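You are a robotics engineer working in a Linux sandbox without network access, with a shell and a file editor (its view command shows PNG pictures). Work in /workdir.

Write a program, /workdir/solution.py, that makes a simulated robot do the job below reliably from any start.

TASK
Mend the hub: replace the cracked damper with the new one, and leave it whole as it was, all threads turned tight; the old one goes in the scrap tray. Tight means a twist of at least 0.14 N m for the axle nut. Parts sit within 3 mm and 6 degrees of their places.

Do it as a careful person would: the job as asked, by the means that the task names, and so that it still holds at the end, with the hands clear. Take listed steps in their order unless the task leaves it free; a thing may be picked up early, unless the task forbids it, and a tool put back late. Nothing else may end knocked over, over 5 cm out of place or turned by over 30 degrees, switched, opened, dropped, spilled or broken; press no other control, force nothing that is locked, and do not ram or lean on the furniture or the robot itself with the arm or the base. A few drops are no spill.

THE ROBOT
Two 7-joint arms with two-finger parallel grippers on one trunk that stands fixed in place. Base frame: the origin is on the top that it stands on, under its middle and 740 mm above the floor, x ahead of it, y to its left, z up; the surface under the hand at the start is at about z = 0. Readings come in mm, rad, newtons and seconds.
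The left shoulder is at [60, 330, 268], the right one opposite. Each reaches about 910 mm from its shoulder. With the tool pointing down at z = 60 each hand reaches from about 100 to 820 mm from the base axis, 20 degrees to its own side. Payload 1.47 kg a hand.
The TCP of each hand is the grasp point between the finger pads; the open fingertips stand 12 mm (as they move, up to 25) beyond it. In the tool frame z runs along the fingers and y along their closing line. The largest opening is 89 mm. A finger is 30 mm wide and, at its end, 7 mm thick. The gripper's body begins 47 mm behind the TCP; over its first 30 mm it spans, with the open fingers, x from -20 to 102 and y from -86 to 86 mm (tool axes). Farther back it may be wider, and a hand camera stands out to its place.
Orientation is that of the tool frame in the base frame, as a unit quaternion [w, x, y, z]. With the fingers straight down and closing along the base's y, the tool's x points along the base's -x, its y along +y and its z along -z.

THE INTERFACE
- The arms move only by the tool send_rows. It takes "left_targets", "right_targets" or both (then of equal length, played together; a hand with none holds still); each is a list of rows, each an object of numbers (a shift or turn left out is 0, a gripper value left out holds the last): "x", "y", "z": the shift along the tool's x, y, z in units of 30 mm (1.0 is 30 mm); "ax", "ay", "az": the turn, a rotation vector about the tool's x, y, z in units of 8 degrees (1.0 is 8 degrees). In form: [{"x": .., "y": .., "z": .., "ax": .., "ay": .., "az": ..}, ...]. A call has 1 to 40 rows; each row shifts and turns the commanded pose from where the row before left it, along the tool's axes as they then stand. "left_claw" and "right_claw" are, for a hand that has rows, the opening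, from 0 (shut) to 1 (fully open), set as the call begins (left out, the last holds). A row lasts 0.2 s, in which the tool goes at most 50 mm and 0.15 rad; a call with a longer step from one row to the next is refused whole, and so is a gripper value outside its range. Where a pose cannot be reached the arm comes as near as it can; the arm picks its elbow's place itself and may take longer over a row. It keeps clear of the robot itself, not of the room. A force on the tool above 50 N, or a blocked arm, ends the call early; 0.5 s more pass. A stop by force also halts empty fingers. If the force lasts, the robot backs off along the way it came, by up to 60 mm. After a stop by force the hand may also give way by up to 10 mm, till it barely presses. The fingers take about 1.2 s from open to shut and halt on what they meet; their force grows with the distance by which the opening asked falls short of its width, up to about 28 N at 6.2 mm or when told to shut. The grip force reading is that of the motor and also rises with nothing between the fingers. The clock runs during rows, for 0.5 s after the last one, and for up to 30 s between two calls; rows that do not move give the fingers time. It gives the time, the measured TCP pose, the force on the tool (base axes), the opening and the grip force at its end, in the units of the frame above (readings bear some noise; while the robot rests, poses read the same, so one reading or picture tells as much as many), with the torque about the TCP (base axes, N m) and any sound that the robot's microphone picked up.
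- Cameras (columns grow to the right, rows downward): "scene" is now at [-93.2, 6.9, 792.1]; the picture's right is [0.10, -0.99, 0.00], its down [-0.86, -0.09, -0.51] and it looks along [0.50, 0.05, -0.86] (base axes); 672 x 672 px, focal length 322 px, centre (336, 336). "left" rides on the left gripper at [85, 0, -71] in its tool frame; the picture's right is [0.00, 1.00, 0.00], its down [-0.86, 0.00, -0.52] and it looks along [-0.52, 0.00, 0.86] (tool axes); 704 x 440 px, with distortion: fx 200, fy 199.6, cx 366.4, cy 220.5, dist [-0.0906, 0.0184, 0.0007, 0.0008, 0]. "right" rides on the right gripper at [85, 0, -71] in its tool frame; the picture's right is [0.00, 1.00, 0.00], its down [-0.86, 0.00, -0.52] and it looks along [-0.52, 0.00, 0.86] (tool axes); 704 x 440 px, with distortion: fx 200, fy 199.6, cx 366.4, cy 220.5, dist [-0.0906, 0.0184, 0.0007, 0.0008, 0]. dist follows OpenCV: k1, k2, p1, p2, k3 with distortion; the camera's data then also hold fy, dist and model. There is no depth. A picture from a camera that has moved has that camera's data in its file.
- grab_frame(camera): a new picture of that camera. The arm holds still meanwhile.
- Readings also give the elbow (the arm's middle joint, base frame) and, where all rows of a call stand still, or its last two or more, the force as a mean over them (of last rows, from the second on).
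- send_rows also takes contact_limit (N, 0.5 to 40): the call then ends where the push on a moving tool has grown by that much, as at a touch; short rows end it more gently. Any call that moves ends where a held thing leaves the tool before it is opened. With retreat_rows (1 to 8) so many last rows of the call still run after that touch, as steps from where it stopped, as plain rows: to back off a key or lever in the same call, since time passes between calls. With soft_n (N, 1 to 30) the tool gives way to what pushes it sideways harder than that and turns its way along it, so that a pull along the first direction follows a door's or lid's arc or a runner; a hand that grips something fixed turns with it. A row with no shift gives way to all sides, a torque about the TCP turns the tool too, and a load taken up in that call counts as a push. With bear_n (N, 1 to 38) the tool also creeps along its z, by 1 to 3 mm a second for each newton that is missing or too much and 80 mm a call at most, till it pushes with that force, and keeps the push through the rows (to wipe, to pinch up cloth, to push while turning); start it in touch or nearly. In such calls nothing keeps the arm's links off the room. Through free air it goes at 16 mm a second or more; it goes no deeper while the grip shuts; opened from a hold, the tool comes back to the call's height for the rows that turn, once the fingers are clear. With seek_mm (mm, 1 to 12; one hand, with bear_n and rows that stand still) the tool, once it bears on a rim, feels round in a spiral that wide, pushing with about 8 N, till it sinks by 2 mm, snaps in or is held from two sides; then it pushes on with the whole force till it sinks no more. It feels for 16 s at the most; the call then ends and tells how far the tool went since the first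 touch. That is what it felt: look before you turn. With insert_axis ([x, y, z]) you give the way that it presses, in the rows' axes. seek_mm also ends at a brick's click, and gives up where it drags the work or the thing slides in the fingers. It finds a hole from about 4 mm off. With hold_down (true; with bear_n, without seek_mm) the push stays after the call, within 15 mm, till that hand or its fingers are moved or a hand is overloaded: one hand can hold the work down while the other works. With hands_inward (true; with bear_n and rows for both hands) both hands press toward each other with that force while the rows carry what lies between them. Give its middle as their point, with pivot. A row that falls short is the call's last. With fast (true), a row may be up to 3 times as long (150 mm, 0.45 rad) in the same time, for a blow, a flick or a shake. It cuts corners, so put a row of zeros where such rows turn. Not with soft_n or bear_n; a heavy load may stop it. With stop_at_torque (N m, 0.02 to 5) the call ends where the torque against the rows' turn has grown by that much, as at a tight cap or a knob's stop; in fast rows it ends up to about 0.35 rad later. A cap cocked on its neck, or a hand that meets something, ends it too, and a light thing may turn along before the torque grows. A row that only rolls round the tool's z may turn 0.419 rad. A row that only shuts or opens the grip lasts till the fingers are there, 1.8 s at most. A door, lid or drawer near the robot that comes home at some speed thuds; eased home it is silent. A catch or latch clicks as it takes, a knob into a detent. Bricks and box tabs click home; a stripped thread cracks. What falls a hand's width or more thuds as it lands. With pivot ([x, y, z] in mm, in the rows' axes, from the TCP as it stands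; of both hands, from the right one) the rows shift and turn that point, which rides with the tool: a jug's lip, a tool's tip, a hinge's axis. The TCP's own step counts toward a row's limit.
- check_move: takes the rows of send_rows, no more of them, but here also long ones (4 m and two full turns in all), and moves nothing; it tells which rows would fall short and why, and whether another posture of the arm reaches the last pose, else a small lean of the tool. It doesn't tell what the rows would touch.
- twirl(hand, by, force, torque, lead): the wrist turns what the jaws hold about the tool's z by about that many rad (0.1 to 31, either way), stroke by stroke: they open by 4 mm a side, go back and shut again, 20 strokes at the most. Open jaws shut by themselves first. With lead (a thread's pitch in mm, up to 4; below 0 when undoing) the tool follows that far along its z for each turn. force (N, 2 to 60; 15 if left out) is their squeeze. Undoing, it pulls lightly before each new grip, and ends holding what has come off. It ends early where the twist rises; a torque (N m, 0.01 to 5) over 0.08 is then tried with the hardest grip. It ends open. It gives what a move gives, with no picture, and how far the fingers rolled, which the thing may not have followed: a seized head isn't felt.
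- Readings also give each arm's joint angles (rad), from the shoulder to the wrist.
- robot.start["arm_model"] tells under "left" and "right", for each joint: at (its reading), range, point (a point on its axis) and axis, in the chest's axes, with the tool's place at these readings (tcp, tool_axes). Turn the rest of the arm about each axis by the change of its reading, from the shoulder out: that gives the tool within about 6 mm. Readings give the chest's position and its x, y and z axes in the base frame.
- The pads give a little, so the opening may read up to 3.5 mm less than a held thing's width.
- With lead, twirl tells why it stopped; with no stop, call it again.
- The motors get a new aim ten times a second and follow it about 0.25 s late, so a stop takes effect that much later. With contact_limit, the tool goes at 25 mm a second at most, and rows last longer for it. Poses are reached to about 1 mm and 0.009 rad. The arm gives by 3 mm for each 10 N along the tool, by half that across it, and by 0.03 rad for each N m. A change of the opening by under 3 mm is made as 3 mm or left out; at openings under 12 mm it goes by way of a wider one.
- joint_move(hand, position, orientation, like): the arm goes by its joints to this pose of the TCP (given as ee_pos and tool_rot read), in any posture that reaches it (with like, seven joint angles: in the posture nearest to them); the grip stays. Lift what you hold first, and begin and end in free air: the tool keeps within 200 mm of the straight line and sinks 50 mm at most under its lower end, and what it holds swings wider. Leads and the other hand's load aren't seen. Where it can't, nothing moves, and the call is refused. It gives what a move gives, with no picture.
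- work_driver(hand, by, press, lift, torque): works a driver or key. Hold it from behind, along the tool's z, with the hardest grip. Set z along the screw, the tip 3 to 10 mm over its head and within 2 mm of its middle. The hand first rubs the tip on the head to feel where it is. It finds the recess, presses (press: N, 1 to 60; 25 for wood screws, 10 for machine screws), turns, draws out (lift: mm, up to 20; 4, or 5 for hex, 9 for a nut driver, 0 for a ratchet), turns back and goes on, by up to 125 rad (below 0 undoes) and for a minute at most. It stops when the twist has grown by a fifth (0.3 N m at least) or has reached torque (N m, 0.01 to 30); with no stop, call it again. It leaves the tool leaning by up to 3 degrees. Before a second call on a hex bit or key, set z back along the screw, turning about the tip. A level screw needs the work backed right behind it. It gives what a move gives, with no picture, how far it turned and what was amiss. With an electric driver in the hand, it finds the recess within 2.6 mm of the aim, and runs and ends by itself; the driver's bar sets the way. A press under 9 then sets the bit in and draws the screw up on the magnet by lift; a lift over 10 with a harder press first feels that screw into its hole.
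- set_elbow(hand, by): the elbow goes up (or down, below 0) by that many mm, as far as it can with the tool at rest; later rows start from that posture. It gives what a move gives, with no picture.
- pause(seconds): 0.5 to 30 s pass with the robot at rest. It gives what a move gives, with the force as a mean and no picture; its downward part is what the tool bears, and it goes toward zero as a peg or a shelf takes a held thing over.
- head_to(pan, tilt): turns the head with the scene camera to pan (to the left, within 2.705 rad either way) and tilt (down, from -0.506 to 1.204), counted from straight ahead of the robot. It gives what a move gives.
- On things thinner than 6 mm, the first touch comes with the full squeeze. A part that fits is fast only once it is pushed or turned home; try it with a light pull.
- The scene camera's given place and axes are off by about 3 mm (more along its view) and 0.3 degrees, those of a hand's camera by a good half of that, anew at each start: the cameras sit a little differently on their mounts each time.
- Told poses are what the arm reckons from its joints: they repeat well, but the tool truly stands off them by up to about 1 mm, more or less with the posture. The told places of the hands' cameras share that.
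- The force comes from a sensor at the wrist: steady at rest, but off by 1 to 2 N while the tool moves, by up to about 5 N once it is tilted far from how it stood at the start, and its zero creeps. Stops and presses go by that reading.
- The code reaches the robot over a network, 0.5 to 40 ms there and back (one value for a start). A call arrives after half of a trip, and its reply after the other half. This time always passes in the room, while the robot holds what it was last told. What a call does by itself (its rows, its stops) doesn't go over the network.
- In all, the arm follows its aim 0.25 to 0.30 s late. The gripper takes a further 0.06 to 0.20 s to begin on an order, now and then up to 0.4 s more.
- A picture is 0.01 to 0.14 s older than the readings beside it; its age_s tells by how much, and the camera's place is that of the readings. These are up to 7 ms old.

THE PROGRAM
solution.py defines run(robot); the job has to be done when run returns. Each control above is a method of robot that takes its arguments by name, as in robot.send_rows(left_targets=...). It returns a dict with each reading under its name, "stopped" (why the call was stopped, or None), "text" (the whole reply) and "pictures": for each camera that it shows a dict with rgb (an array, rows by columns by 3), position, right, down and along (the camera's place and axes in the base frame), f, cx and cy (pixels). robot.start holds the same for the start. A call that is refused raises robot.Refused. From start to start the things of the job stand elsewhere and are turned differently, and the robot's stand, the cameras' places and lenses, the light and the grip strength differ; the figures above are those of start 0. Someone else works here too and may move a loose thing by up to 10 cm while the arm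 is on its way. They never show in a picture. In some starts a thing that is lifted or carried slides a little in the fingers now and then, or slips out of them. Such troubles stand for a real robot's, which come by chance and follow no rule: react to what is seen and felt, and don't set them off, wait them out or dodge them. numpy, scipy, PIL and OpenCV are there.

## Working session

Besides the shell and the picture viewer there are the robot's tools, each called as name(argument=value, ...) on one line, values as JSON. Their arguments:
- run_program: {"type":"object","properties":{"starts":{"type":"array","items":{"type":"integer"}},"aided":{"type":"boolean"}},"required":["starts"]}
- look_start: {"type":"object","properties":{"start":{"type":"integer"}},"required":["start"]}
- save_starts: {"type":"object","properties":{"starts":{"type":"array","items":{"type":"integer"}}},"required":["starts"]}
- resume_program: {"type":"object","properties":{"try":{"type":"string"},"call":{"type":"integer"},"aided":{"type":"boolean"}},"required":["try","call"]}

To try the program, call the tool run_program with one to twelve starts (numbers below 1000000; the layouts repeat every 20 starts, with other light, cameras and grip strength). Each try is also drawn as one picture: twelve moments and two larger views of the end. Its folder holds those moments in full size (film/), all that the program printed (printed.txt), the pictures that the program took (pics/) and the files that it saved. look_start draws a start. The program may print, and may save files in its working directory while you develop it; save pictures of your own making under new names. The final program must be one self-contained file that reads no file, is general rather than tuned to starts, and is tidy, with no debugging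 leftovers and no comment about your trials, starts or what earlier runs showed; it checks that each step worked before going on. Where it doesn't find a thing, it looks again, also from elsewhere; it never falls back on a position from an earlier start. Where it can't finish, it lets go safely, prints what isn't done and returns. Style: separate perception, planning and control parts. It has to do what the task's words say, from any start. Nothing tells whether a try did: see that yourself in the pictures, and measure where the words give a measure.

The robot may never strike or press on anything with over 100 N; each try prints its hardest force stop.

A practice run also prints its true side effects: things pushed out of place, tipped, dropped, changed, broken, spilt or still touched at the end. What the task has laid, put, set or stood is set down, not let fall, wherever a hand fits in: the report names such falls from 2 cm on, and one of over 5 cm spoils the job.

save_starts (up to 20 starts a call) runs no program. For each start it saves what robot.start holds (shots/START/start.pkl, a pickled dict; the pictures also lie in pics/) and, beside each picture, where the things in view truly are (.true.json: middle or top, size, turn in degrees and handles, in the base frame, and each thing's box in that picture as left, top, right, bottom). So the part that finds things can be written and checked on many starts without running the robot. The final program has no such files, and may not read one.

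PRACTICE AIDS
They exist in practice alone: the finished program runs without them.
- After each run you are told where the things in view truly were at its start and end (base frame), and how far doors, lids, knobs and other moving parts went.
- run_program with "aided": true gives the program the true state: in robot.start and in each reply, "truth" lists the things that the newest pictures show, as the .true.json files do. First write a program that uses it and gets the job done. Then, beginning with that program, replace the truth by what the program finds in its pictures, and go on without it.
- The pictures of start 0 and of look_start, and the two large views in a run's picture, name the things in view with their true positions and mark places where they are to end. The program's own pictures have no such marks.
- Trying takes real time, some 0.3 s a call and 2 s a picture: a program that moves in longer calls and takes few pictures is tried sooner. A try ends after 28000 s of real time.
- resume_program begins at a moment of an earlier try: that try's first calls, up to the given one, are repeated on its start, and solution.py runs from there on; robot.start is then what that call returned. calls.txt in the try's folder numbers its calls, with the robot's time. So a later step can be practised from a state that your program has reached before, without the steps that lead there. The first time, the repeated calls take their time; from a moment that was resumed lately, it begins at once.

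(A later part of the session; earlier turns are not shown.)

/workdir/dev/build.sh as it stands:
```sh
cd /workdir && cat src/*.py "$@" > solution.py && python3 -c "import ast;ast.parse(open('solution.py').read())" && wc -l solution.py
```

```bash
cd /workdir && cat src/30_vision.py
```

```text
# ======================================================================================
# Perception
# ======================================================================================

GOOD_MATCH, FAIR_MATCH = 0.42, 0.3


def edge_tensor(image):
    """For each pixel the edge energy, and its two parts by doubled direction."""
    across, down = (cv2.Scharr(image, -1, dx, 1 - dx) / 32 for dx in (1, 0))
    xx, yy, xy = (across * across).sum(2), (down * down).sum(2), (across * down).sum(2)
    return np.dstack([xx + yy, xx - yy, 2 * xy])


class View:
    """A picture with its camera, and the edge strength in it by direction."""

    def __init__(self, picture, bias=np.eye(4), mount=np.eye(4), screens=()):
        self.rgb = np.asarray(picture["rgb"])[:, :, :3].astype(np.float32)
        left, _, right = np.linalg.svd(np.column_stack([picture[k] for k in ("right", "down", "along")]))
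        self.told = shift(*picture["position"])
        self.told[:3, :3] = left @ right
        self.pose = bias @ self.told @ mount
        self.focal = np.array([picture["f"], picture.get("fy", picture["f"])], float)
        self.middle = np.array([picture["cx"], picture["cy"]], float) - 0.5
        self.distortion = np.array(picture.get("dist", np.zeros(5)), float)
        self.screens = list(screens)
        self.tone = cv2.GaussianBlur(np.sqrt(self.rgb + 4.0), (0, 0), 0.7)
        self.tensor = edge_tensor(self.tone)
        self.grain = float(np.median(self.tensor[..., 0]))

    @property
    def eye(self):
        return self.pose[:3, 3]

    def project(self, points, pose=None):
        pose = self.pose if pose is None else pose
        seen = (np.asarray(points, float) - pose[:3, 3]) @ pose[:3, :3]
        depth = np.maximum(seen[..., 2], 1e-3)
        x, y = np.clip(seen[..., 0] / depth, -4, 4), np.clip(seen[..., 1] / depth, -4, 4)
        k1, k2, p1, p2, k3 = self.distortion
        r2 = x * x + y * y
        gain = 1 + r2 * (k1 + r2 * (k2 + r2 * k3))
        bent = np.stack([x * gain + 2 * p1 * x * y + p2 * (r2 + 2 * x * x),
                         y * gain + p1 * (r2 + 2 * y * y) + 2 * p2 * x * y], axis=-1)
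        return bent * self.focal + self.middle

    def inside(self, pixels, border=3):
        height, width = self.rgb.shape[:2]
        return ((pixels > border) & (pixels < (width - 1 - border, height - 1 - border))).all(axis=-1)

    def outline(self, shape, pose, screens=()):
        """The visible edge points of a shape (own frame), their pixels and their normals in the picture."""
        points, tangents = shape.edges(pose, self.eye, [*self.screens, *screens])
        pixels = self.project(apply(pose, points))
        along = self.project(apply(pose, points + 0.2 * tangents)) - pixels
        length = np.linalg.norm(along, axis=1)
        keep = self.inside(pixels) & (length > 0.3 * np.median(length) if len(length) else True)
        normals = along[keep, ::-1] * (1, -1) / length[keep, None]
        return points[keep], pixels[keep], normals


def sample(image, pixels):
    """Bilinear samples of an image at a rows x columns x 2 array of pixels."""
    pixels = pixels.astype(np.float32)
    return cv2.remap(image, pixels[..., 0], pixels[..., 1], cv2.INTER_LINEAR)


def agreement(view, pixels, normals):
    """From -1 to 1: how clearly an edge with the given normal runs through each pixel."""
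    total, even, odd = np.moveaxis(sample(view.tensor, pixels), -1, 0)
    nx, ny = normals[..., 0], normals[..., 1]
    return (even * (nx * nx - ny * ny) + odd * 2 * nx * ny) / (total + 4 * view.grain + 0.01)


def match(view, shape, pose, screens=()):
    """How well a shape at a pose explains the picture's edges; less where little of it is in view."""
    _, pixels, normals = view.outline(shape, pose, screens)
    if len(pixels) < 15:
        return 0.0
    share = len(pixels) / len(shape.edges(pose, view.eye)[0])
    return float(agreement(view, pixels[None], normals).mean()) * min(1.0, math.sqrt(share / 0.4))


def nearest_edges(view, pixels, normals, reach):
    """For each pixel the distance along its normal to the likeliest edge, and a weight for it."""
    steps = np.linspace(-reach - 1, reach + 1, 41)
    line = pixels[:, None] + normals[:, None] * steps[None, :, None]
    total, even, odd = np.moveaxis(sample(view.tensor, line), -1, 0)
    nx, ny = normals[:, :1], normals[:, 1:]
    strength = np.sqrt(np.maximum(total + even * (nx * nx - ny * ny) + odd * 2 * nx * ny, 0) / 2)
    peak = np.zeros_like(strength)
    peak[:, 1:-1] = (strength[:, 1:-1] >= strength[:, :-2]) & (strength[:, 1:-1] > strength[:, 2:])
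    merit = peak * np.maximum(agreement(view, line, normals[:, None]), 0) * np.sqrt(strength)
    best = (merit * np.exp(-(steps / reach) ** 2)).argmax(axis=1)
    crest = np.maximum(strength - 0.6 * strength[np.arange(len(best)), best, None], 0)
    crest *= np.abs(steps - steps[best, None]) < 1.3
    distance = (crest * steps).sum(1) / (crest.sum(1) + 1e-9)
    found = pixels + normals * distance[:, None]
    weight = np.maximum(agreement(view, found[None], normals)[0], 0) * (merit.max(axis=1) > 0)
    return distance, weight


def refine(scene, spread, reaches=(4.0, 3.0, 2.0, 1.5, 1.5)):
    """Fit numbers, each expected within its spread of 0, so that the scene's edges meet the pictures'.

    scene(numbers) lists (view, camera pose, shape, shape pose, screens). Returns the numbers.
    """
    spread = np.asarray(spread, float)
    numbers = np.zeros(len(spread))
    for reach in reaches:
        ties = []
        for view, camera, shape, pose, screens in scene(numbers):
            view.pose = camera
            points, pixels, normals = view.outline(shape, pose, screens)
            distance, weight = nearest_edges(view, pixels, normals, reach) if len(points) else (np.zeros(0),) * 2
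            ties.append((points, normals, (pixels * normals).sum(1) + distance, weight))

        def misses(trial):
            return np.concatenate([(view.project(apply(pose, points), camera) * normals).sum(1) - goal
                                   for (view, camera, _, pose, _), (points, normals, goal, _)
                                   in zip(scene(trial), ties)])

        trust = np.concatenate([tie[3] for tie in ties])
        miss = misses(numbers)
        slopes = np.column_stack([(misses(numbers + 0.01 * unit) - miss) / 0.01 for unit in np.eye(len(spread))])
        step = np.zeros(len(spread))
        for _ in range(4):
            weight = trust / (1 + ((miss + slopes @ step) / (0.35 * reach)) ** 2)
            step = -np.linalg.solve(slopes.T @ (slopes * weight[:, None]) + np.diag(spread ** -2.0),
                                    slopes.T @ (miss * weight) + numbers / spread ** 2)
        numbers = numbers + step
    return numbers


def fit(views, shape, pose, screens=(), spread=(4, 4, 0.3, 0.01, 0.01, 6)):
    """The pose near the given one that suits the views best. spread: how far it may shift and turn, in base axes."""
    cameras = [view.pose for view in views]

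    def moved(step):
        return shift(*pose[:3, 3]) @ small_move(step) @ shift(*-pose[:3, 3]) @ pose

    return moved(refine(lambda step: [(view, camera, shape, moved(step), screens)
                                      for view, camera in zip(views, cameras)], spread))


def template(view, shape, pose, level, cell, rim):
    """A shape's edges as they show in a plan of the picture at that level: two kernels by doubled direction."""
    def on_plan(points):
        sight = apply(pose, points) - view.eye
        return view.eye[:2] + sight[:, :2] * (level - view.eye[2]) / sight[:, 2:] - pose[:2, 3]

    points, tangents = shape.edges(pose, view.eye)
    places = on_plan(points)
    along = on_plan(points + 0.2 * tangents) - places
    doubled, length = 2 * np.arctan2(along[:, 0], -along[:, 1]), np.linalg.norm(along, axis=1)
    column, row = np.clip(np.round(places / cell).astype(int).T + rim, 0, 2 * rim)
    kernels = np.zeros((2, 2 * rim + 1, 2 * rim + 1), np.float32)
    for kernel, weights in zip(kernels, (np.cos(doubled), np.sin(doubled))):
        np.add.at(kernel, (row, column), weights * length / length.sum())
    return kernels


def sightings(view, shape, centre, half, turns):
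    """Scores and poses of a shape that lies like centre, within half of it and turned by one of turns.

    The picture is redrawn as seen from straight above, and the shape's outline is slid over it.
    """
    lying = shift(*-centre[:3, 3]) @ centre
    corners = apply(lying, shape.corners)
    level = centre[2, 3] + np.median(apply(lying, shape.edges(centre, view.eye)[0])[:, 2])
    size = np.linalg.norm(corners[:, :2], axis=1).max()
    cell = max(np.linalg.norm(view.eye - centre[:3, 3]) / view.focal[0] * 0.9, size / 35)
    rim, span = math.ceil((size + np.ptp(corners[:, 2])) / cell) + 1, math.ceil(half / cell)
    steps = np.arange(-span - rim, span + rim + 1) * cell
    xs, ys = np.meshgrid(centre[0, 3] + steps, centre[1, 3] + steps)
    pixels = view.project(np.dstack([xs, ys, np.full_like(xs, level)]))
    tensor = edge_tensor(sample(view.tone, pixels))
    slopes = tensor[..., 1:] / (tensor[..., :1] + 6 * view.grain + 0.02) * view.inside(pixels)[..., None]
    planes = cv2.split(cv2.GaussianBlur(slopes.astype(np.float32), (0, 0), 0.8))
    scores = [sum(cv2.filter2D(plane, -1, kernel)[rim:-rim, rim:-rim] for plane, kernel
                  in zip(planes, template(view, shape, shift(*centre[:3, 3]) @ turn("z", angle) @ lying, level, cell, rim)))
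              for angle in turns]
    best, which = np.max(scores, axis=0), np.argmax(scores, axis=0)
    return [(best[row, column],
             upright(xs[row + rim, column + rim], ys[row + rim, column + rim], centre[2, 3], turns[which[row, column]]) @ lying)
            for row, column in np.argwhere((best >= cv2.dilate(best, np.ones((7, 7)))) & (best > 0.12))]


def guesses(view, shape, centre, half, turns, count):
    """The likeliest poses within half of centre. Wide fields are cut into tiles, as the slant of view changes."""
    tiles = math.ceil(half / 45)
    offsets = (2 * np.arange(tiles) + 1 - tiles) * half / tiles
    middles = [shift(x, y) @ centre for x in offsets for y in offsets]
    found = [entry for middle in middles if view.inside(view.project(middle[:3, 3]), -20)
             for entry in sightings(view, shape, middle, half / tiles, turns)]
    return [pose for _, pose in sorted(found, key=lambda entry: -entry[0])[:count]]


def tint(view, shape, pose, screens=()):
    """The logarithms of red over green and of green over blue on a thing."""
    points = view.outline(shape, pose, screens)[0]
    inner = 0.85 * points + 0.15 * shape.corners.mean(axis=0)
    colours = np.log(sample(view.rgb, view.project(apply(pose, inner))[None])[0] + 3.0)
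    return np.median(colours[:, :2] - colours[:, 1:], axis=0)


def has_colour(view, part, pose, screens=()):
    red, yellow = tint(view, part.shape, pose, screens)
    return {"red": red > 0.5, "brass": yellow > 0.35, "tan": red + yellow > 0.35, "grey": red + yellow < 0.35}[part.colour]


def turns_of(part, pose, step):
    """The turns about the vertical that give a part lying like pose all its different looks."""
    period = part.period if abs(pose[2, 2]) > 0.99 else 360
    return np.arange(-period / 2, period / 2, step) if period else [0]


def best_of(view, part, poses, screens, least):
    """Of some poses the one that the view bears out best, or None if it bears out none."""
    rated = [(match(view, part.shape, pose, screens), pose) for pose in poses]
    rated = [(score, pose) for score, pose in rated if score > least and has_colour(view, part, pose, screens)]
    return max(rated, key=lambda entry: entry[0])[1] if rated else None


def find(view, part, centre, half, screens=(), count=6):
    """The pose of a part that lies like centre and within half of it, or None if the view shows none."""
    if part is CARRIER:
        poses = [fit([view], BOSS, pose, screens) for pose in guesses(view, BOSS, centre, half, [0], count)]
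        poses = [max((pose @ turn("z", angle) for angle in np.arange(-45, 45, 1.5)),
                     key=lambda pose: match(view, part.shape, pose, screens)) for pose in poses]
    else:
        poses = guesses(view, part.shape, centre, half, turns_of(part, centre, 6), count)
    return best_of(view, part, [fit([view], part.shape, pose, screens) for pose in poses], screens, GOOD_MATCH)


def confirm(view, part, seat, screens):
    """The pose of a part that its seat holds in place, or None if the view does not show it there."""
    turns = range(-30, 30, 10) if part is NUT else [0]
    spread = (0.1, 0.1, 0.1, 0.01, 0.01, 6 if part is NUT else 0.3)
    poses = [fit([view], part.shape, seat @ turn("z", angle), screens, spread) for angle in turns]
    return best_of(view, part, poses, screens, FAIR_MATCH)


def calibrate(views, carrier, screens):
    """From views of the sprocket all round: the camera's error on its mount, and the sprocket's pose."""
    def scene(numbers):
        return [(view, shift(*numbers[10 + 3 * i:13 + 3 * i]) @ view.told @ small_move(numbers[:6]),
                 CARRIER.shape, carrier @ upright(*numbers[6:10]), screens) for i, view in enumerate(views)]

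    numbers = refine(scene, [2, 2, 2, 0.2, 0.2, 0.2, 5, 5, 0.3, 2] + [0.1] * 3 * len(views), (5, 4, 3, 2, 1.5, 1.5))
    return small_move(numbers[:6]), carrier @ upright(*numbers[6:10])


def held_pose(view, part, tool, held, screens):
    """A part's pose in the tool frame, from where it was held last. It may have slid or swung in the fingers."""
    expected = tool @ held
    firm = fit([view], part.shape, expected, screens, (1.0, 1.0, 0.1, 0.1, 0.1, 0.7))
    seeds = [raised(expected, -slide) for slide in (-4, 0, 3, 6, 9, 12)]
    seeds += [tool @ shift(*held[:3, 3]) @ turn("y", swing) @ shift(*-held[:3, 3]) @ held for swing in (-24, -12, 12, 24)]
    loose = max((fit([view], part.shape, seed, screens, (1.5, 1.5, 3, 4, 4, 1.5)) for seed in seeds),
                key=lambda pose: match(view, part.shape, pose, screens))
    step = step_between(firm, loose)
    moved = abs(step[2]) > 2.2 or np.linalg.norm(step[3:5]) > 5
    pose = loose if moved and match(view, part.shape, loose, screens) > match(view, part.shape, firm, screens) + 0.03 else firm
    return inverse(tool) @ pose if match(view, part.shape, pose, screens) > FAIR_MATCH else None


def hub_pose(view, hub, covered, screens):
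    """The hub's pose near the given one, or None. When it is covered, its sprocket stands in for it."""
    shape, height = (CARRIER.shape, CARRIER.seat) if covered else (HUB, 0.0)
    pose = fit([view], shape, raised(hub, height), screens, (3, 3, 0.1, 0.01, 0.01, 2))
    if match(view, shape, pose, screens) < GOOD_MATCH:
        return None
    return upright(*pose[:2, 3], 0.0, heading(hub if covered else pose))


def cracked_pocket(view, hub):
    """The pocket (hub frame) whose damper is tan and not black, or None if none stands out."""
    warmth = [tint(view, NEW_DAMPER.shape, hub @ pocket, [(HUB, hub)]).sum() for pocket in POCKETS]
    order = np.argsort(warmth)
    return POCKETS[order[-1]] if warmth[order[-1]] - warmth[order[-2]] > 0.2 else None
```

```bash
cd /workdir && cat src/40_planning.py src/50_control.py
```

```text
# ======================================================================================
# Planning
# ======================================================================================

NEAREST, FARTHEST, MOST_TWIST, MOST_LEAN, WRIST = 140.0, 705.0, 165.0, 64.0, 250.0
PARKING = {NUT: (160, -45), COLLAR: (160, 15), CARRIER: (55, -185)}
SPARE_ROOM = ((140, -130), (150, 60), (130, 150))


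class Obstacle:
    """All the room under some points: their level outline, up to the highest of them."""

    def __init__(self, points, passable=True):
        self.sides = ConvexHull(points[:, :2]).equations
        self.top = float(points[:, 2].max())
        self.passable = passable

    def distances(self, points):
        return (points[:, :2] @ self.sides[:, :2].T + self.sides[:, 2]).max(axis=1)

    def gap(self, points):
        """The room left by the points. Height counts fourfold, as the hand feels its way down."""
        return float(np.maximum(self.distances(points), 4 * (points[:, 2] - self.top)).min())


class Bench:
    """What is known of the bench: where the hub stands, and where each thing was last seen."""

    def __init__(self, hub, shoulders):
        self.board = self.hub = hub
        self.places = {part: self.seat(part) for part in (NUT, WASHER, COLLAR, CARRIER)}
        self.places[REST] = hub @ REST_PLACE
        self.missing = {TRAY: hub @ shift(70, 280), NEW_DAMPER: hub @ shift(20, 170)}
        self.fallen = set()
        self.full_pockets = list(POCKETS)
        around = (block(BOARD_X, BOARD_Y, (BOARD_TOP,)), block((-900, 900), (-900, 900), (0,)),
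                  block((BOARD_X[1] + 10, 500), (-500, 0), (270,)), block((-150, 300), (BOARD_Y[1] + 20, 700), (150,)))
        self.surroundings = [Obstacle(apply(hub, points)) for points in around]
        self.surroundings += [Obstacle(ring(radius, top, centre=centre), passable=False) for centre, radius, top
                              in [((10, 0), 55, 600), *((shoulder[:2], 63, 330) for shoulder in shoulders)]]

    def seat(self, part):
        return raised(self.hub, part.seat)

    def on_axle(self, pose):
        return apart(pose, self.hub) < 5 and CARRIER.seat - 5 < pose[2, 3] < AXLE_TOP and pose[2, 2] > 0

    def in_pocket(self, pose):
        steps = [np.abs(step_between(self.hub @ pocket, pose)) for pocket in POCKETS]
        return any(step[:3].max() < 3.5 and step[3:].max() < 6 for step in steps)

    def seated(self, pose):
        return self.on_axle(pose) or self.in_pocket(pose)

    @property
    def covered(self):
        return CARRIER in self.places and np.abs(step_between(self.seat(CARRIER), self.places[CARRIER])[:3]).max() < 3

    def move_hub(self, hub):
        self.places.update({part: hub @ inverse(self.hub) @ pose for part, pose in self.places.items() if self.seated(pose)})
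        self.hub = hub

    def note(self, part, pose):
        self.places[part] = pose
        self.missing.pop(part, None)
        self.fallen.discard(part)

    def lose(self, part, near, fallen):
        self.places.pop(part, None)
        self.missing[part] = near
        if fallen:
            self.fallen.add(part)

    def things(self, without=()):
        """The shape and pose of the hub and of all that lies on and around it."""
        things = [] if HUB in without else [(HUB, self.hub)]
        things += [(NEW_DAMPER.shape, self.hub @ pocket) for pocket in self.full_pockets]
        return things + [(part.shape, pose) for part, pose in self.places.items() if part not in without]

    def obstacles(self, without=()):
        return self.surroundings + [Obstacle(apply(pose, hull.points))
                                    for shape, pose in self.things(without) for hull in shape.hulls]

    def free_spot(self, part, wish, room=25.0):
        """The place on the board nearest to wish (board frame) with that much room round the part."""
        edge = part.radius + 10
        spots = block(*(np.arange(low + edge, high - edge, 5) for low, high in (BOARD_X, BOARD_Y)), (BOARD_TOP,))
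        gaps = np.min([obstacle.distances(apply(self.board, spots))
                       for obstacle in self.obstacles([part]) if obstacle.top > BOARD_TOP + 1], axis=0)
        cost = np.linalg.norm(spots[:, :2] - wish, axis=1) + 30 * np.maximum(part.radius + room - gaps, 0)
        return self.board @ shift(*spots[cost.argmin()])

    def clearance(self, part, pose):
        """How far a part has to rise to come free of a place."""
        if self.on_axle(pose):
            return AXLE_TOP - pose[2, 3]
        return 25.0 if apply(pose, part.shape.corners)[:, 2].min() > BOARD_TOP + 2 else 5.0


def all_round(pose, step=30):
    """The pose turned about the vertical in steps."""
    return [shift(*pose[:3, 3]) @ turn("z", angle) @ shift(*-pose[:3, 3]) @ pose for angle in range(0, 360, step)]


def bearing(shoulder, pose):
    return math.degrees(math.atan2(pose[1, 3] - shoulder[1], pose[0, 3] - shoulder[0]))


def awkwardness(shoulder, tool, widths, obstacles):
    """How tight a tool pose is for the arm and among the obstacles; infinite if it cannot be had."""
    wrist, lean = backed(tool, WRIST), 180 - tilt(tool)
    reach = float(np.linalg.norm(wrist[:2, 3] - shoulder[:2]))
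    twist = abs(wrap(heading(tool) - bearing(shoulder, wrist)))
    margins = [(FARTHEST - reach) / 4, (reach - NEAREST) / 4, (MOST_TWIST - twist) / 2, 2 * (MOST_LEAN - lean)]
    if min(margins) <= 0:
        return math.inf
    points = apply(tool, np.vstack([hand_points(width) for width in widths]))
    for obstacle in obstacles:
        margins.append(obstacle.gap(points))
        if margins[-1] <= 0:
            return math.inf
    return float(np.exp(-np.array(margins) / 6).sum()) + twist / 3000 + reach / 5000 + lean / 100


@dataclass
class Plan:
    """Which hand takes a part with which grip, and a function that lists where the part may go."""
    hand: "Hand"
    grip: Grip
    goals: callable
    cost: float


def easiest_goal(hand, grip, tool, held, goals, obstacles):
    """The cost and pose of the easiest goal for a part that is held like this by a hand now at tool."""
    def cost(goal):
        end = goal @ inverse(held)
        return (awkwardness(hand.shoulder, end, (grip.width, grip.opening), obstacles)
                + abs(wrap(heading(end) - heading(tool))) / 3000)

    return min(((cost(goal), goal) for goal in goals), key=lambda entry: entry[0])


def plan_carry(hands, grips, start, goals, obstacles):
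    """The easiest plan by which to take a part from start to one of the poses that goals() lists, or None."""
    beginnings = [(grip.drawback + awkwardness(hand.shoulder, start @ grip.tool, (grip.width, grip.opening), obstacles),
                   hand, grip) for hand in hands for grip in grips]
    best, poses = Plan(None, None, goals, math.inf), goals()
    for first, hand, grip in sorted(beginnings, key=lambda entry: entry[0]):
        if first < best.cost:
            cost = first + easiest_goal(hand, grip, start @ grip.tool, inverse(grip.tool), poses, obstacles)[0]
            best = min(best, Plan(hand, grip, goals, cost), key=lambda plan: plan.cost)
    return best if best.hand else None


def spare_places(bench, part, attitude):
    """A function that lists poses in this attitude on free parts of the board."""
    return lambda: [bench.free_spot(part, wish) @ pose for wish in SPARE_ROOM for pose in all_round(part.resting(attitude))]


def plan_relay(hands, bench, part):
    """A plan that moves an awkwardly lying part to a free place, as nearly upright as one grip can turn it."""
    start = bench.places[part]
    for attitude in (LEVEL, *part.tumbles):
        if tilt(attitude) < max(tilt(start) - 45, 1):
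            plan = plan_carry(hands, part.grips + part.spare_grips, start, spare_places(bench, part, attitude),
                              bench.obstacles([part]))
            if plan:
                return plan
    return None


def viewpoints(hands, target, height, back, obstacles):
    """Hands and tool poses that look down on a place from all round it, the easiest first."""
    views = [(hand, hand_down(*target[:2, 3], height, direction) @ shift(-back)) for hand in hands for direction in ALL_ROUND]
    rated = [(awkwardness(hand.shoulder, tool, [hand.FULL_OPENING], obstacles), hand, tool) for hand, tool in views]
    return [(hand, tool) for cost, hand, tool in sorted(rated, key=lambda entry: entry[0]) if cost < math.inf]


def route(hand, goal, points, obstacles):
    """Legs of tool poses up, across and down to the goal that keep the points (tool frame) over the obstacles.

    The hand turns the way round that keeps its last joint within its range.
    """
    start = hand.aim
    swing = wrap(bearing(hand.shoulder, backed(goal, WRIST)) - bearing(hand.shoulder, backed(start, WRIST)))
    spin = wrap(hand.twist + heading(goal) - heading(start) - swing) - hand.twist + swing
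    leans = [step_between(hand_down(*pose[:3, 3], heading(pose)), pose) for pose in (start, goal)]

    def between(share, height):
        return (hand_down(*(start[:2, 3] + share * (goal[:2, 3] - start[:2, 3])), height, heading(start) + share * spin)
                @ small_move((1 - share) * leans[0] + share * leans[1]))

    swept = np.vstack([apply(between(share, 0.0), points) for share in np.linspace(0, 1, 25)])
    height = BOARD_TOP + 25 - swept[:, 2].min()
    for obstacle in obstacles:
        near = obstacle.distances(swept) < 15
        if obstacle.passable and near.any():
            height = max(height, obstacle.top + 15 - swept[near, 2].min())
    first, last = max(start[2, 3], height), max(goal[2, 3], height)
    shares = np.linspace(0, 1, math.ceil(max(abs(spin) / 150, np.linalg.norm(leans) / 20)) + 2)[1:]
    return [between(0, first)], [between(share, first + share * (last - first)) for share in shares], [goal]


# ======================================================================================
# Control
# ======================================================================================

class Mishap(Exception):
    """A step went wrong in a way that another try may put right."""


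class Slip(Mishap):
    """A part has left the fingers."""

    def __init__(self, part, pose):
        super().__init__(f"the {part.name} slipped out of the fingers")
        self.part, self.pose = part, pose


class Stuck(Exception):
    """The job cannot go on."""


class Link:
    """The robot, with its newest readings."""

    def __init__(self, robot):
        self.robot = robot
        self.readings = dict(robot.start)

    def call(self, control, **arguments):
        """Runs a control, and returns why it stopped or None."""
        try:
            self.readings.update(getattr(self.robot, control)(**arguments))
        except self.robot.Refused as refusal:
            raise Mishap(f"the robot refused a call: {refusal}") from refusal
        return self.readings["stopped"]


@dataclass
class Load:
    """A part in the fingers, with its pose in the tool frame."""
    part: Part
    grip: Grip
    pose: np.ndarray


def rows_between(start, goal, pace):
    """The rows of a straight move in steps of at most pace."""
    way, rotation = np.split(step_between(start, goal), 2)
    count = math.ceil(max(np.linalg.norm(way) / pace, np.linalg.norm(rotation) / 8.0) - 1e-3)
    steps = [small_move([0, 0, 0, *rotation * k / count])[:3, :3].T @ way / count for k in range(count)]
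    return [dict(zip(("x", "y", "z", "ax", "ay", "az"), np.r_[step / 30.0, rotation / count / 8.0].tolist()))
            for step in steps]


class Hand:
    """One arm with its gripper and camera."""

    FULL_OPENING = 89.0

    def __init__(self, link, side):
        self.link, self.side = link, side
        model = link.readings["arm_model"][side]
        self.shoulder = np.add(model["point"][0], link.readings["chest position"])
        self.roll_sense = -np.sign(np.dot(model["axis"][6], model["tool_axes"][2]))
        self.bias, self.mount = np.eye(4), np.eye(4)
        self.load = None
        self.aim = self.pose

    def reading(self, name):
        return np.array(self.link.readings[f"{self.side}_{name}"], float)

    @property
    def pose(self):
        pose = shift(*self.reading("ee_pos"))
        pose[:3, :3] = Rotation.from_quat(np.roll(self.reading("tool_rot"), -1)).as_matrix()
        return self.bias @ pose

    @property
    def width(self):
        return float(self.reading("gripper_width"))

    @property
    def twist(self):
        """How far the last joint has turned the hand to the left, seen from above."""
        return self.roll_sense * math.degrees(self.reading("joint angles")[6])

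    @property
    def rest_pose(self):
        outward = np.sign(self.shoulder[1])
        return hand_down(self.shoulder[0] + 260, self.shoulder[1] + 70 * outward, 330, -45 * outward)

    def correct(self, bias, mount):
        self.aim = bias @ inverse(self.bias) @ self.aim
        self.bias, self.mount = bias, mount

    def look(self):
        picture = self.link.robot.grab_frame(camera=self.side)["pictures"][self.side]
        return View(picture, self.bias, self.mount, [(hand_shape(self.width), self.pose)])

    def send(self, rows, opening=None, **options):
        if opening is not None:
            options[f"{self.side}_claw"] = min(opening / self.FULL_OPENING, 1.0)
        stopped = self.link.call("send_rows", **{f"{self.side}_targets": rows}, **options)
        if self.load and (self.width < 0.7 * self.load.grip.width or "left the tool" in (stopped or "")):
            load, self.load, self.aim = self.load, None, self.pose
            self.set_opening(load.grip.opening)
            raise Slip(load.part, self.pose @ load.pose)
        return stopped

    def move(self, *legs, pace=45.0, opening=None, **options):
        """Goes through each leg's poses, with a halt after each leg. Returns whether a touch stopped it."""
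        rows, goal = [], self.aim
        for leg in legs:
            before = len(rows)
            for pose in leg if isinstance(leg, list) else [leg]:
                rows, goal = rows + rows_between(goal, pose, pace), pose
            rows += [{}] * (len(rows) > before)
        rows, stopped = rows[:-1] or [{}], None
        while rows and not stopped:
            rows, stopped = rows[40:], self.send(rows[:40], opening, **options)
        error = step_between(goal, self.pose)
        arrived = not stopped and np.abs(error).max() < 6
        self.aim = goal @ small_move(0.25 * error) if arrived else self.pose
        if not arrived and not (stopped and "contact_limit" in options):
            raise Mishap(f"the {self.side} hand did not get to its goal: {stopped or 'out of reach'}")
        return bool(stopped)

    def set_opening(self, opening):
        self.send([{}], opening)

    def raise_elbow(self):
        """Brings an elbow that has swung aside back up, clear of the room."""
        elbow = wrap(bearing(self.shoulder, shift(*self.reading("elbow"))) - bearing(self.shoulder, self.pose))
        if abs(math.sin(math.radians(elbow))) * np.linalg.norm(self.reading("elbow")[:2] - self.shoulder[:2]) > 75:
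            self.link.call("set_elbow", hand=self.side, by=200)
            self.aim = self.pose

    def seek(self):
        """Presses the held part on, feeling round for its fit."""
        self.send([{}] * 3, bear_n=8, seek_mm=3)
        self.aim = self.pose

    def twirl(self, by, torque):
        stopped = self.link.call("twirl", hand=self.side, by=by, force=30, torque=torque,
                                 lead=math.copysign(THREAD_PITCH, by))
        self.aim = self.pose
        return stopped or ""
```

```bash
cd /workdir && cat src/60_job.py
```

```text
HOVER, LOOKOUT = 45.0, 225.0
TIGHT_TORQUE = 0.25
NUDGES = [upright(x, y, 0, angle) for x, y, angle
          in ((0, 0, 0), (0.8, 0, 0), (-0.8, 0, 1.5), (0, 0, -1.5), (0, 1, 3), (0, -1, -3))]


class Worker:
    """Finds parts, takes them and puts them down. Each skill checks its result and tries again where it can."""

    def __init__(self, robot):
        link = Link(robot)
        self.hands = [Hand(link, side) for side in ("right", "left")]
        self.bench = None

    # ---- moving about

    def travel(self, hand, goal, opening=None):
        """Takes a hand to a pose over all that is in the way, after the other hand has made room."""
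        for other in self.hands:
            if other is not hand and apart(other.pose, other.rest_pose) > 30 and apart(goal, hand.rest_pose) > 30:
                self.travel(other, other.rest_pose)
        hand.raise_elbow()
        points = np.vstack([hand_points(width) for width in (hand.width, opening or hand.width)])
        if hand.load:
            points, opening = np.vstack([points, apply(hand.load.pose, hand.load.part.shape.corners[::3])]), None
        obstacles = self.bench.obstacles() if self.bench else []
        hand.move(*route(hand, goal, points, obstacles), pace=32.0 if hand.load else 45.0, opening=opening)

    def free_hands(self):
        """The hands that may go and look: a hand with a load keeps the field to itself."""
        return [hand for hand in self.hands if hand.load] or self.hands

    # ---- looking

    def survey(self):
        """Finds the hub, and learns from views all round it how each camera sits on its hand."""
        carrier = self.find_sprocket()
        self.bench = Bench(raised(carrier, -carrier[2, 3]), [hand.shoulder for hand in self.hands])
        for hand in reversed(self.hands):
            views, facing = [], bearing(hand.shoulder, carrier)
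            for turned, back, height in ((0, 0, 300), (110, 0, 215), (0, 85, 215), (-110, 0, 215), (0, 0, 215)):
                self.travel(hand, hand_down(*carrier[:2, 3], height, facing + turned) @ shift(-back), hand.FULL_OPENING)
                views.append(hand.look())
            screens = self.bench.things([CARRIER])
            mount, seen = calibrate(views, carrier, screens)
            if min(match(view, CARRIER.shape, seen, screens) for view in views) < FAIR_MATCH:
                raise Stuck(f"the {hand.side} camera does not show the sprocket clearly")
            if hand is self.hands[-1]:
                carrier = upright(*seen[:2, 3], CARRIER.seat, heading(seen))
                self.bench = Bench(raised(carrier, -CARRIER.seat), [hand.shoulder for hand in self.hands])
            hand.correct(shift(*(carrier - seen)[:3, 3]), mount)

    def find_sprocket(self):
        right, left = self.hands
        for hand, y in ((right, None), (left, None), (right, -130), (right, -330), (left, 100), (left, 300)):
            if y is not None:
                self.travel(hand, hand_down(300, y, 340, bearing(hand.shoulder, shift(300, y))))
            pose = find(hand.look(), CARRIER, shift(330, hand.pose[1, 3] / 2, CARRIER.seat), 330)
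            if pose is not None:
                return upright(*pose[:3, 3], wrap(heading(pose), 90))
        raise Stuck("the hub is not to be seen")

    def look_down(self, target, back=40.0, hands=None):
        """A view of a place from high above it, or None if no hand gets there."""
        height = LOOKOUT + 40 * any(hand.load for hand in self.hands)
        for hand, tool in viewpoints(hands or self.free_hands(), target, height, back, self.bench.obstacles())[:1]:
            self.travel(hand, tool, hand.FULL_OPENING)
            return hand.look()
        return None

    def see_hub(self, view, screens=()):
        """Notes where the hub stands, if the view shows it well."""
        bench = self.bench
        hub = hub_pose(view, bench.hub, bench.covered, [*bench.things([HUB, CARRIER] if bench.covered else [HUB]), *screens])
        if hub is not None:
            bench.move_hub(hub)

    def search(self, part):
        """Looks for a missing part from above, first where it was and then over all the board."""
        bench, near = self.bench, self.bench.missing[part]
        spots = [bench.board @ shift(x, y) for x in (-20, 160) for y in (-300, -120, 120, 300)]
        for spot in [near, *sorted(spots, key=lambda spot: apart(spot, near))]:
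            view = self.look_down(spot)
            pose = view and find(view, part, upright(*spot[:2, 3], BOARD_TOP), 220, bench.things(), count=10)
            if pose is not None:
                bench.note(part, pose)
                return
        raise Stuck(f"the {part.name} is not to be seen")

    def see_again(self, view, part, screens=()):
        """Notes where a part now is. Returns how far that is from its last place: infinite if it is missing."""
        bench = self.bench
        screens = [*bench.things([part]), *screens]
        if bench.seated(bench.places[part]):
            self.see_hub(view)
            expected = bench.places[part]
            pose = confirm(view, part, expected, [*bench.things([part])])
        else:
            expected = bench.places[part]
            pose = find(view, part, expected, 30, screens, count=4)
        if pose is None:
            bench.lose(part, expected, fallen=False)
            return math.inf
        bench.note(part, pose)
        return max(apart(pose, expected), abs(step_between(expected, pose)[5]) / 2 if part.period else 0.0)

    # ---- taking

    def bring(self, part, goals, grips=None, host=None):
        """Takes a part from wherever it is to one of the poses that goals() lists, on or in host."""
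        for _ in range(10):
            try:
                plan = self.approach(part, goals, grips or part.grips)
                self.take(part, plan)
                self.put(plan.hand, plan.goals, host if plan.goals is goals else None)
                if plan.goals is goals:
                    return
            except Mishap as mishap:
                print(f"Trying again: {mishap}.")
                self.recover(mishap)
        raise Stuck(f"the {part.name} could not be put in its place")

    def recover(self, mishap):
        """After a mishap: empties the hands, and looks whether the hub has moved."""
        if isinstance(mishap, Slip):
            self.bench.lose(mishap.part, mishap.pose, fallen=True)
        self.set_down()
        self.see_hub(self.look_down(self.bench.hub, back=85))

    def set_down(self):
        for hand in self.hands:
            if hand.load:
                part = hand.load.part
                try:
                    self.put(hand, spare_places(self.bench, part, LEVEL))
                except Slip as slip:
                    self.bench.lose(part, slip.pose, fallen=True)

    def approach(self, part, goals, grips):
        """Brings a hand close over a part that lies still, ready to take it. Returns the plan."""
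        bench = self.bench
        for _ in range(8):
            if part in bench.missing:
                self.search(part)
            plan = (plan_carry(self.hands, grips, bench.places[part], goals, bench.obstacles([part]))
                    or plan_relay(self.hands, bench, part))
            if plan is None:
                raise Stuck(f"there is no room to take the {part.name}")
            hand = plan.hand
            self.travel(hand, backed(bench.places[part] @ plan.grip.tool, HOVER), plan.grip.opening)
            if self.see_again(hand.look(), part) < 8:
                hand.move(backed(bench.places[part] @ plan.grip.tool, HOVER - 8))
                if self.see_again(hand.look(), part) < 1.5:
                    return plan
        raise Mishap(f"the {part.name} does not stay in its place")

    def reach_down(self, part, plan):
        hand, tool = plan.hand, self.bench.places[part] @ plan.grip.tool
        hand.move(tool, pace=5, contact_limit=6)
        if np.linalg.norm(step_between(tool, hand.pose)[:3]) > 2.5:
            hand.move(backed(tool, HOVER))
            raise Mishap(f"the fingers met something on the way down to the {part.name}")

    def take(self, part, plan):
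        hand, grip, start = plan.hand, plan.grip, self.bench.places[part]
        self.reach_down(part, plan)
        if part is NUT and self.bench.on_axle(start):
            self.unscrew(hand)
            held = inverse(grip.tool)
        else:
            hand.set_opening(0)
            held = inverse(hand.pose) @ start
            held[1, 3] = inverse(grip.tool)[1, 3]
        if not -4 < hand.width - grip.width < 6:
            hand.set_opening(grip.opening)
            hand.move(backed(hand.aim, HOVER))
            raise Mishap(f"the fingers did not close well on the {part.name}")
        hand.load = Load(part, grip, held)
        self.bench.places.pop(part)
        hand.move(raised(hand.aim, self.bench.clearance(part, start) + 12), pace=8)

    # ---- putting

    def put(self, hand, goals, host=None):
        """Sets the held part down at one of the poses that goals() lists, and looks that it is there."""
        part = hand.load.part
        for nudge in NUDGES:
            goal = self.line_up(hand, goals, host)
            if self.lower(hand, goal @ nudge):
                break
        else:
            raise Mishap(f"the {part.name} does not go into its place")
        opening, hand.load = hand.load.grip.opening, None
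        hand.set_opening(opening)
        self.bench.note(part, goal)
        hand.move(backed(hand.aim, HOVER), pace=15)
        if self.see_again(hand.look(), part) == math.inf:
            self.bench.fallen.add(part)
            raise Mishap(f"the {part.name} does not lie as it was put")

    def line_up(self, hand, goals, host):
        """Brings the held part over its easiest goal, and looks at both again. Returns the goal."""
        bench, load = self.bench, hand.load
        for _ in range(5):
            if host in bench.missing:
                self.search(host)
            poses = goals()
            cost, goal = easiest_goal(hand, load.grip, hand.pose, load.pose, poses, bench.obstacles())
            if cost == math.inf:
                raise Mishap(f"the {load.part.name} cannot be put down as it is held")
            self.travel(hand, raised(goal, bench.clearance(load.part, goal) + 16) @ inverse(load.pose))
            view = hand.look()
            held = held_pose(view, load.part, hand.pose, load.pose, bench.things())
            load.pose = load.pose if held is None else held
            screens = [(load.part.shape, hand.pose @ load.pose)]
            if bench.seated(goal):
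                self.see_hub(view, screens)
            if host is None or self.see_again(view, host, screens) < 5:
                return min(goals(), key=lambda pose: np.linalg.norm(step_between(goal, pose)))
        raise Mishap(f"the {host.name} does not stay in its place")

    def lower(self, hand, goal):
        """Lowers the held part till it touches. Returns whether it is home; if not, it is lifted again."""
        bench, part = self.bench, hand.load.part
        tool = goal @ inverse(hand.load.pose)
        clear = raised(tool, bench.clearance(part, goal) + 6)
        hand.move(clear)
        hand.move(raised(tool, -8), pace=3, contact_limit=part.weight + 4)
        for _ in range(3):
            if bench.on_axle(goal) and hand.pose[2, 3] > tool[2, 3] + 2:
                hand.seek()
        if hand.pose[2, 3] < tool[2, 3] + (4 if bench.seated(goal) else 10):
            return True
        hand.move(raised(hand.aim, clear[2, 3] + 10 - hand.aim[2, 3]), pace=8)
        return False

    # ---- the nut

    def square_up(self, hand):
        """With open fingers: back onto the axle's line, and round by whole flats to give the wrist room."""
        hand.set_opening(NUT.grips[0].opening)
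        hand.move([hand_down(*self.bench.hub[:2, 3], hand.pose[2, 3], heading(hand.pose) - share * 60 * round(hand.twist / 60))
                   for share in (0.5, 1.0)])

    def unscrew(self, hand):
        for _ in range(8):
            if "come off" in hand.twirl(-12.0, 1.0):
                return
            self.square_up(hand)
        raise Stuck("the nut does not come off")

    def screw_down(self, hand):
        """Turns the nut on. Returns whether its twist rose to the tight torque."""
        for _ in range(5):
            if "torque asked" in hand.twirl(14.0, TIGHT_TORQUE):
                return True
            self.square_up(hand)
        return False

    def withdraw(self):
        for hand in self.hands:
            self.travel(hand, hand.rest_pose)


class Repair(Worker):
    """The steps of the job."""

    def __init__(self, robot):
        super().__init__(robot)
        self.pocket = None

    def steps(self):
        return [("find the hub", self.survey),
                *((f"take off the {part.name}", partial(self.park, part)) for part in (NUT, WASHER, COLLAR, CARRIER)),
                ("find the cracked damper", self.find_cracked),
                ("put the cracked damper in the tray", self.scrap),
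                ("fit the new damper", self.fit_damper),
                *((f"refit the {part.name}", partial(self.refit, part)) for part in (CARRIER, COLLAR, WASHER)),
                ("refit and tighten the axle nut", self.tighten)]

    def park(self, part):
        bench = self.bench
        if part is WASHER:
            self.bring(part, lambda: all_round(raised(bench.places[REST], REST.height)), host=REST)
        else:
            self.bring(part, lambda: all_round(bench.free_spot(part, PARKING[part]), 360 if part is CARRIER else 30))

    def find_cracked(self):
        bench = self.bench
        for back in (85, 40, 120):
            view = self.look_down(bench.hub, back, self.hands[1:])
            self.see_hub(view)
            self.pocket = cracked_pocket(view, bench.hub)
            if self.pocket is not None:
                bench.full_pockets = [pocket for pocket in POCKETS if pocket is not self.pocket]
                bench.note(OLD_DAMPER, bench.hub @ self.pocket)
                return
        raise Stuck("no damper looks cracked")

    def scrap(self):
        def in_tray():
            return [self.bench.places[TRAY] @ upright(0, 0, TRAY_FLOOR, angle) @ OLD_DAMPER.resting(attitude)
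                    for angle in (90, 270) for attitude in (LEVEL, UPSIDE_DOWN)]

        self.search(NEW_DAMPER)
        self.search(TRAY)
        self.bring(OLD_DAMPER, in_tray, host=TRAY)

    def fit_damper(self):
        self.bring(NEW_DAMPER, lambda: [self.bench.hub @ self.pocket])

    def refit(self, part):
        self.bring(part, lambda: all_round(self.bench.seat(part), 90 if part is CARRIER else 30))

    def tighten(self):
        bench = self.bench
        self.bring(NUT, lambda: all_round(raised(bench.hub, THREAD_START)))
        plan = self.approach(NUT, lambda: [bench.places[NUT]], NUT.grips)
        self.reach_down(NUT, plan)
        tight = self.screw_down(plan.hand)
        plan.hand.set_opening(plan.grip.opening)
        plan.hand.move(raised(plan.hand.aim, HOVER), pace=15)
        bench.note(NUT, bench.seat(NUT))
        if not tight or self.see_again(plan.hand.look(), NUT) == math.inf:
            raise Stuck("the nut is not tight")


def run(robot):
    repair = Repair(robot)
    steps = repair.steps()
    try:
        while steps:
            steps[0][1]()
            steps.pop(0)
    except (Mishap, Stuck) as trouble:
        print(f"Stopped: {trouble}. Not done: {'; '.join(name for name, _ in steps)}.")
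    repair.withdraw()
```

```bash
cd /workdir && sh dev/build.sh dev/debug.py && cat dev/sh.sh dev/pv.py
```

```text
1404 solution.py
sed -E "s/ elb \[[^]]*\]//; s/ j7 \S+//; s/stopped in row [0-9]+ \([a-z ]*\): the force on the tool changed.*/touch/; s/'contact_limit'/cl/; s/ Tz \S+//; s/send_ //; s/'(right|left)_claw': ([0-9.]{3,4})[0-9]*/claw \2/" | cut -c1-${1:-190}
import pickle, json, sys, glob, time
for f in sorted(glob.glob('/workdir/src/*.py')): exec(open(f).read())
np.set_printoptions(precision=2,suppress=True,linewidth=180)
def load(f):
    r=pickle.load(open('/workdir/runs/'+f+'.pkl','rb')); return View(list(r['pictures'].values())[0])
def draw(view,items,size=50,zoom=6,dots=True):
    c=view.project(apply(items[0][1],items[0][0].corners.mean(0))).round().astype(int)
    M=np.array([[zoom,0,(size-c[0])*zoom],[0,zoom,(size-c[1])*zoom]],float)
    im=cv2.warpAffine(view.rgb,M,(2*size*zoom,2*size*zoom),flags=cv2.INTER_CUBIC)
    im=(255*np.clip(im/ max(60,np.percentile(im,99)),0,1)**0.75).astype(np.uint8)
    for it in items if dots else ():
        for p in view.outline(*it)[1]:
            cv2.circle(im,tuple(int(v) for v in np.round(M[:,:2]@p+M[:,2])),1,(255,0,255),-1)
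    return im
def grid(ims,cols,out='/workdir/pics/m.png',size=None):
    size=size or ims[0].shape[0]
    ims=[cv2.resize(i,(size,size),interpolation=cv2.INTER_AREA) for i in ims]
    ims+= [np.zeros_like(ims[0])]*(-len(ims)%cols)
    cv2.imwrite(out,np.vstack([np.hstack(ims[i:i+cols]) for i in range(0,len(ims),cols)])[:,:,::-1])
def ps(p): return f'({p[0,3]:.1f},{p[1,3]:.1f},{p[2,3]:.1f} h{heading(p):.1f} t{tilt(p):.1f})'
def rv(run,n):
    d=pickle.load(open(glob.glob(f'/workdir/runs/{run}')[0]+f'/v{n:03d}.pkl','rb'))
    v=View(d['picture'],d['bias'],d['mount'],[(hand_shape(d['width']),d['tool'])]); v.d=d; v.tool=d['tool']
    v.truth=[t for t in d['truth'] if 'centre' in t]; return v
def T(v,name,near=None):
    ts=[t for t in v.truth if t['name']==name]
    if not ts: return None
    t=ts[0] if near is None else min(ts,key=lambda t:np.linalg.norm(np.array(t['centre'])-near[:3,3]))
    return upright(t['centre'][0],t['centre'][1],t['foot_top_z'][0],t['yaw'])
```

run_program(starts=[3,12], aided=true)

```text
start 3: the program ran to its end; ended at 1903 s after 552 calls; force stops 0; side effects: none; picture: runs/018_start3/film.png
truly, at the start (base frame, mm): damper middle [267.0, -70.0, 24.0], turned -116.0 degrees; damper middle [206.0, -177.0, 100.0], turned 135.0 degrees; sprocket carrier middle [234.0, -205.0, 119.0], turned -90.0 degrees; axle collar middle [234.0, -205.0, 156.0], turned -90.0 degrees; axle washer middle [234.0, -205.0, 166.0], turned -90.0 degrees; axle nut middle [234.0, -205.0, 174.0], turned -90.0 degrees; scrap tray top [322.0, 125.0, 16.0], turned -90.0 degrees; scrap tray middle [322.0, 125.0, 26.0], turned -90.0 degrees; wheel hub middle [234.0, -205.0, 98.0], turned -90.0 degrees; hub board middle [302.0, -205.0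, 10.0], turned -90.0 degrees
truly, at the end (base frame, mm): damper middle [267.0, -70.0, 24.0], turned -116.0 degrees; damper middle [262.0, -234.0, 100.0], turned -45.0 degrees; damper middle [262.0, -177.0, 100.0], turned 45.0 degrees; damper middle [206.0, -177.0, 100.0], turned 135.0 degrees; sprocket carrier middle [292.0, -390.0, 40.0], turned -90.0 degrees; axle collar middle [393.0, -189.0, 21.0], turned -31.0 degrees; axle washer middle [283.0, -535.0, 20.0], turned -120.0 degrees; axle nut middle [393.0, -249.0, 19.0], turned 30.0 degrees; cracked damper middle [324.0, 126.0, 28.0], turned 90.0 degrees; scrap tray top [323.0, 125.0, 16.0], turned -90.0 degrees; blue work t-shirt middle [268.0, 343.0, 43.0], its own corners (two of the hem, then the upper outer ends) [[385.0, 309.0, 2.0], [314.0, 451.0, 2.0], [264.0, 421.0, 9.0], [293.0, 301.0, 1.0]], the middle of its top edge [201.0, 447.0, 5.0], 12% lying open; wheel hub middle [234.0, -205.0, 98.0], turned -90.0 degrees; hub leaflet middle [580.0, -457.0, 133.0], turned -88.0 degrees; hub board middle [302.0, -205.0, 10.0], turned -90.0 degrees; scrap tray middle [323.0, 125.0, 26.0], turned -90.0 degrees
Trying again: the cracked damper does not lie as it was put.
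Trying again: the cracked damper does not lie as it was put.
Trying again: the cracked damper does not lie as it was put.
Trying again: the cracked damper does not lie as it was put.
Trying again: the cracked damper does not lie as it was put.
Trying again: the cracked damper does not lie as it was put.
Trying again: the cracked damper does not lie as it was put.
Trying again: the cracked damper does not lie as it was put.
Trying again: the cracked damper does not lie as it was put.
Trying again: the cracked damper does not lie as it was put.
Stopped: the cracked damper could not be put in its place. Not done: put the cracked damper in the tray; fit the new damper; refit the sprocket carrier; refit the collar; refit the washer; refit and tighten the axle nut.

start 12: the program ran to its end; ended at 573 s after 220 calls; force stops 0; side effects: none; picture: runs/018_start12/film.png
truly, at the start (base frame, mm): damper middle [323.0, 34.0, 24.0], turned 98.0 degrees; sprocket carrier middle [234.0, -105.0, 119.0], turned -90.0 degrees; axle collar middle [234.0, -105.0, 156.0], turned -90.0 degrees; axle washer middle [234.0, -105.0, 166.0], turned -90.0 degrees; axle nut middle [234.0, -105.0, 174.0], turned -90.0 degrees; scrap tray top [250.0, 138.0, 16.0], turned 91.0 degrees; wheel hub middle [234.0, -105.0, 98.0], turned -90.0 degrees; hub board middle [302.0, -105.0, 10.0], turned -90.0 degrees; hub leaflet middle [583.0, -436.0, 133.0], turned -88.0 degrees; scrap tray middle [250.0, 138.0, 26.0], turned 91.0 degrees
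truly, at the end (base frame, mm): sprocket carrier middle [235.0, -105.0, 119.0], turned -90.0 degrees; axle collar middle [234.0, -105.0, 156.0], turned -98.0 degrees; axle washer middle [234.0, -104.0, 166.0], turned -90.0 degrees; axle nut middle [337.0, -84.0, 22.0], turned -69.0 degrees; cracked damper middle [252.0, 138.0, 28.0], turned -89.0 degrees; scrap tray top [250.0, 138.0, 16.0], turned 91.0 degrees; blue work t-shirt middle [268.0, 443.0, 43.0], its own corners (two of the hem, then the upper outer ends) [[384.0, 409.0, 2.0], [314.0, 551.0, 2.0], [264.0, 521.0, 9.0], [293.0, 401.0, 1.0]], the middle of its top edge [201.0, 547.0, 5.0], 12% lying open; hub leaflet middle [583.0, -436.0, 133.0], turned -88.0 degrees; scrap tray middle [250.0, 138.0, 26.0], turned 91.0 degrees; wheel hub middle [234.0, -105.0, 98.0], turned -90.0 degrees; hub board middle [302.0, -105.0, 10.0], turned -90.0 degrees
Trying again: the axle nut slipped out of the fingers.
Stopped: there is no room to take the axle nut. Not done: refit and tighten the axle nut.
```

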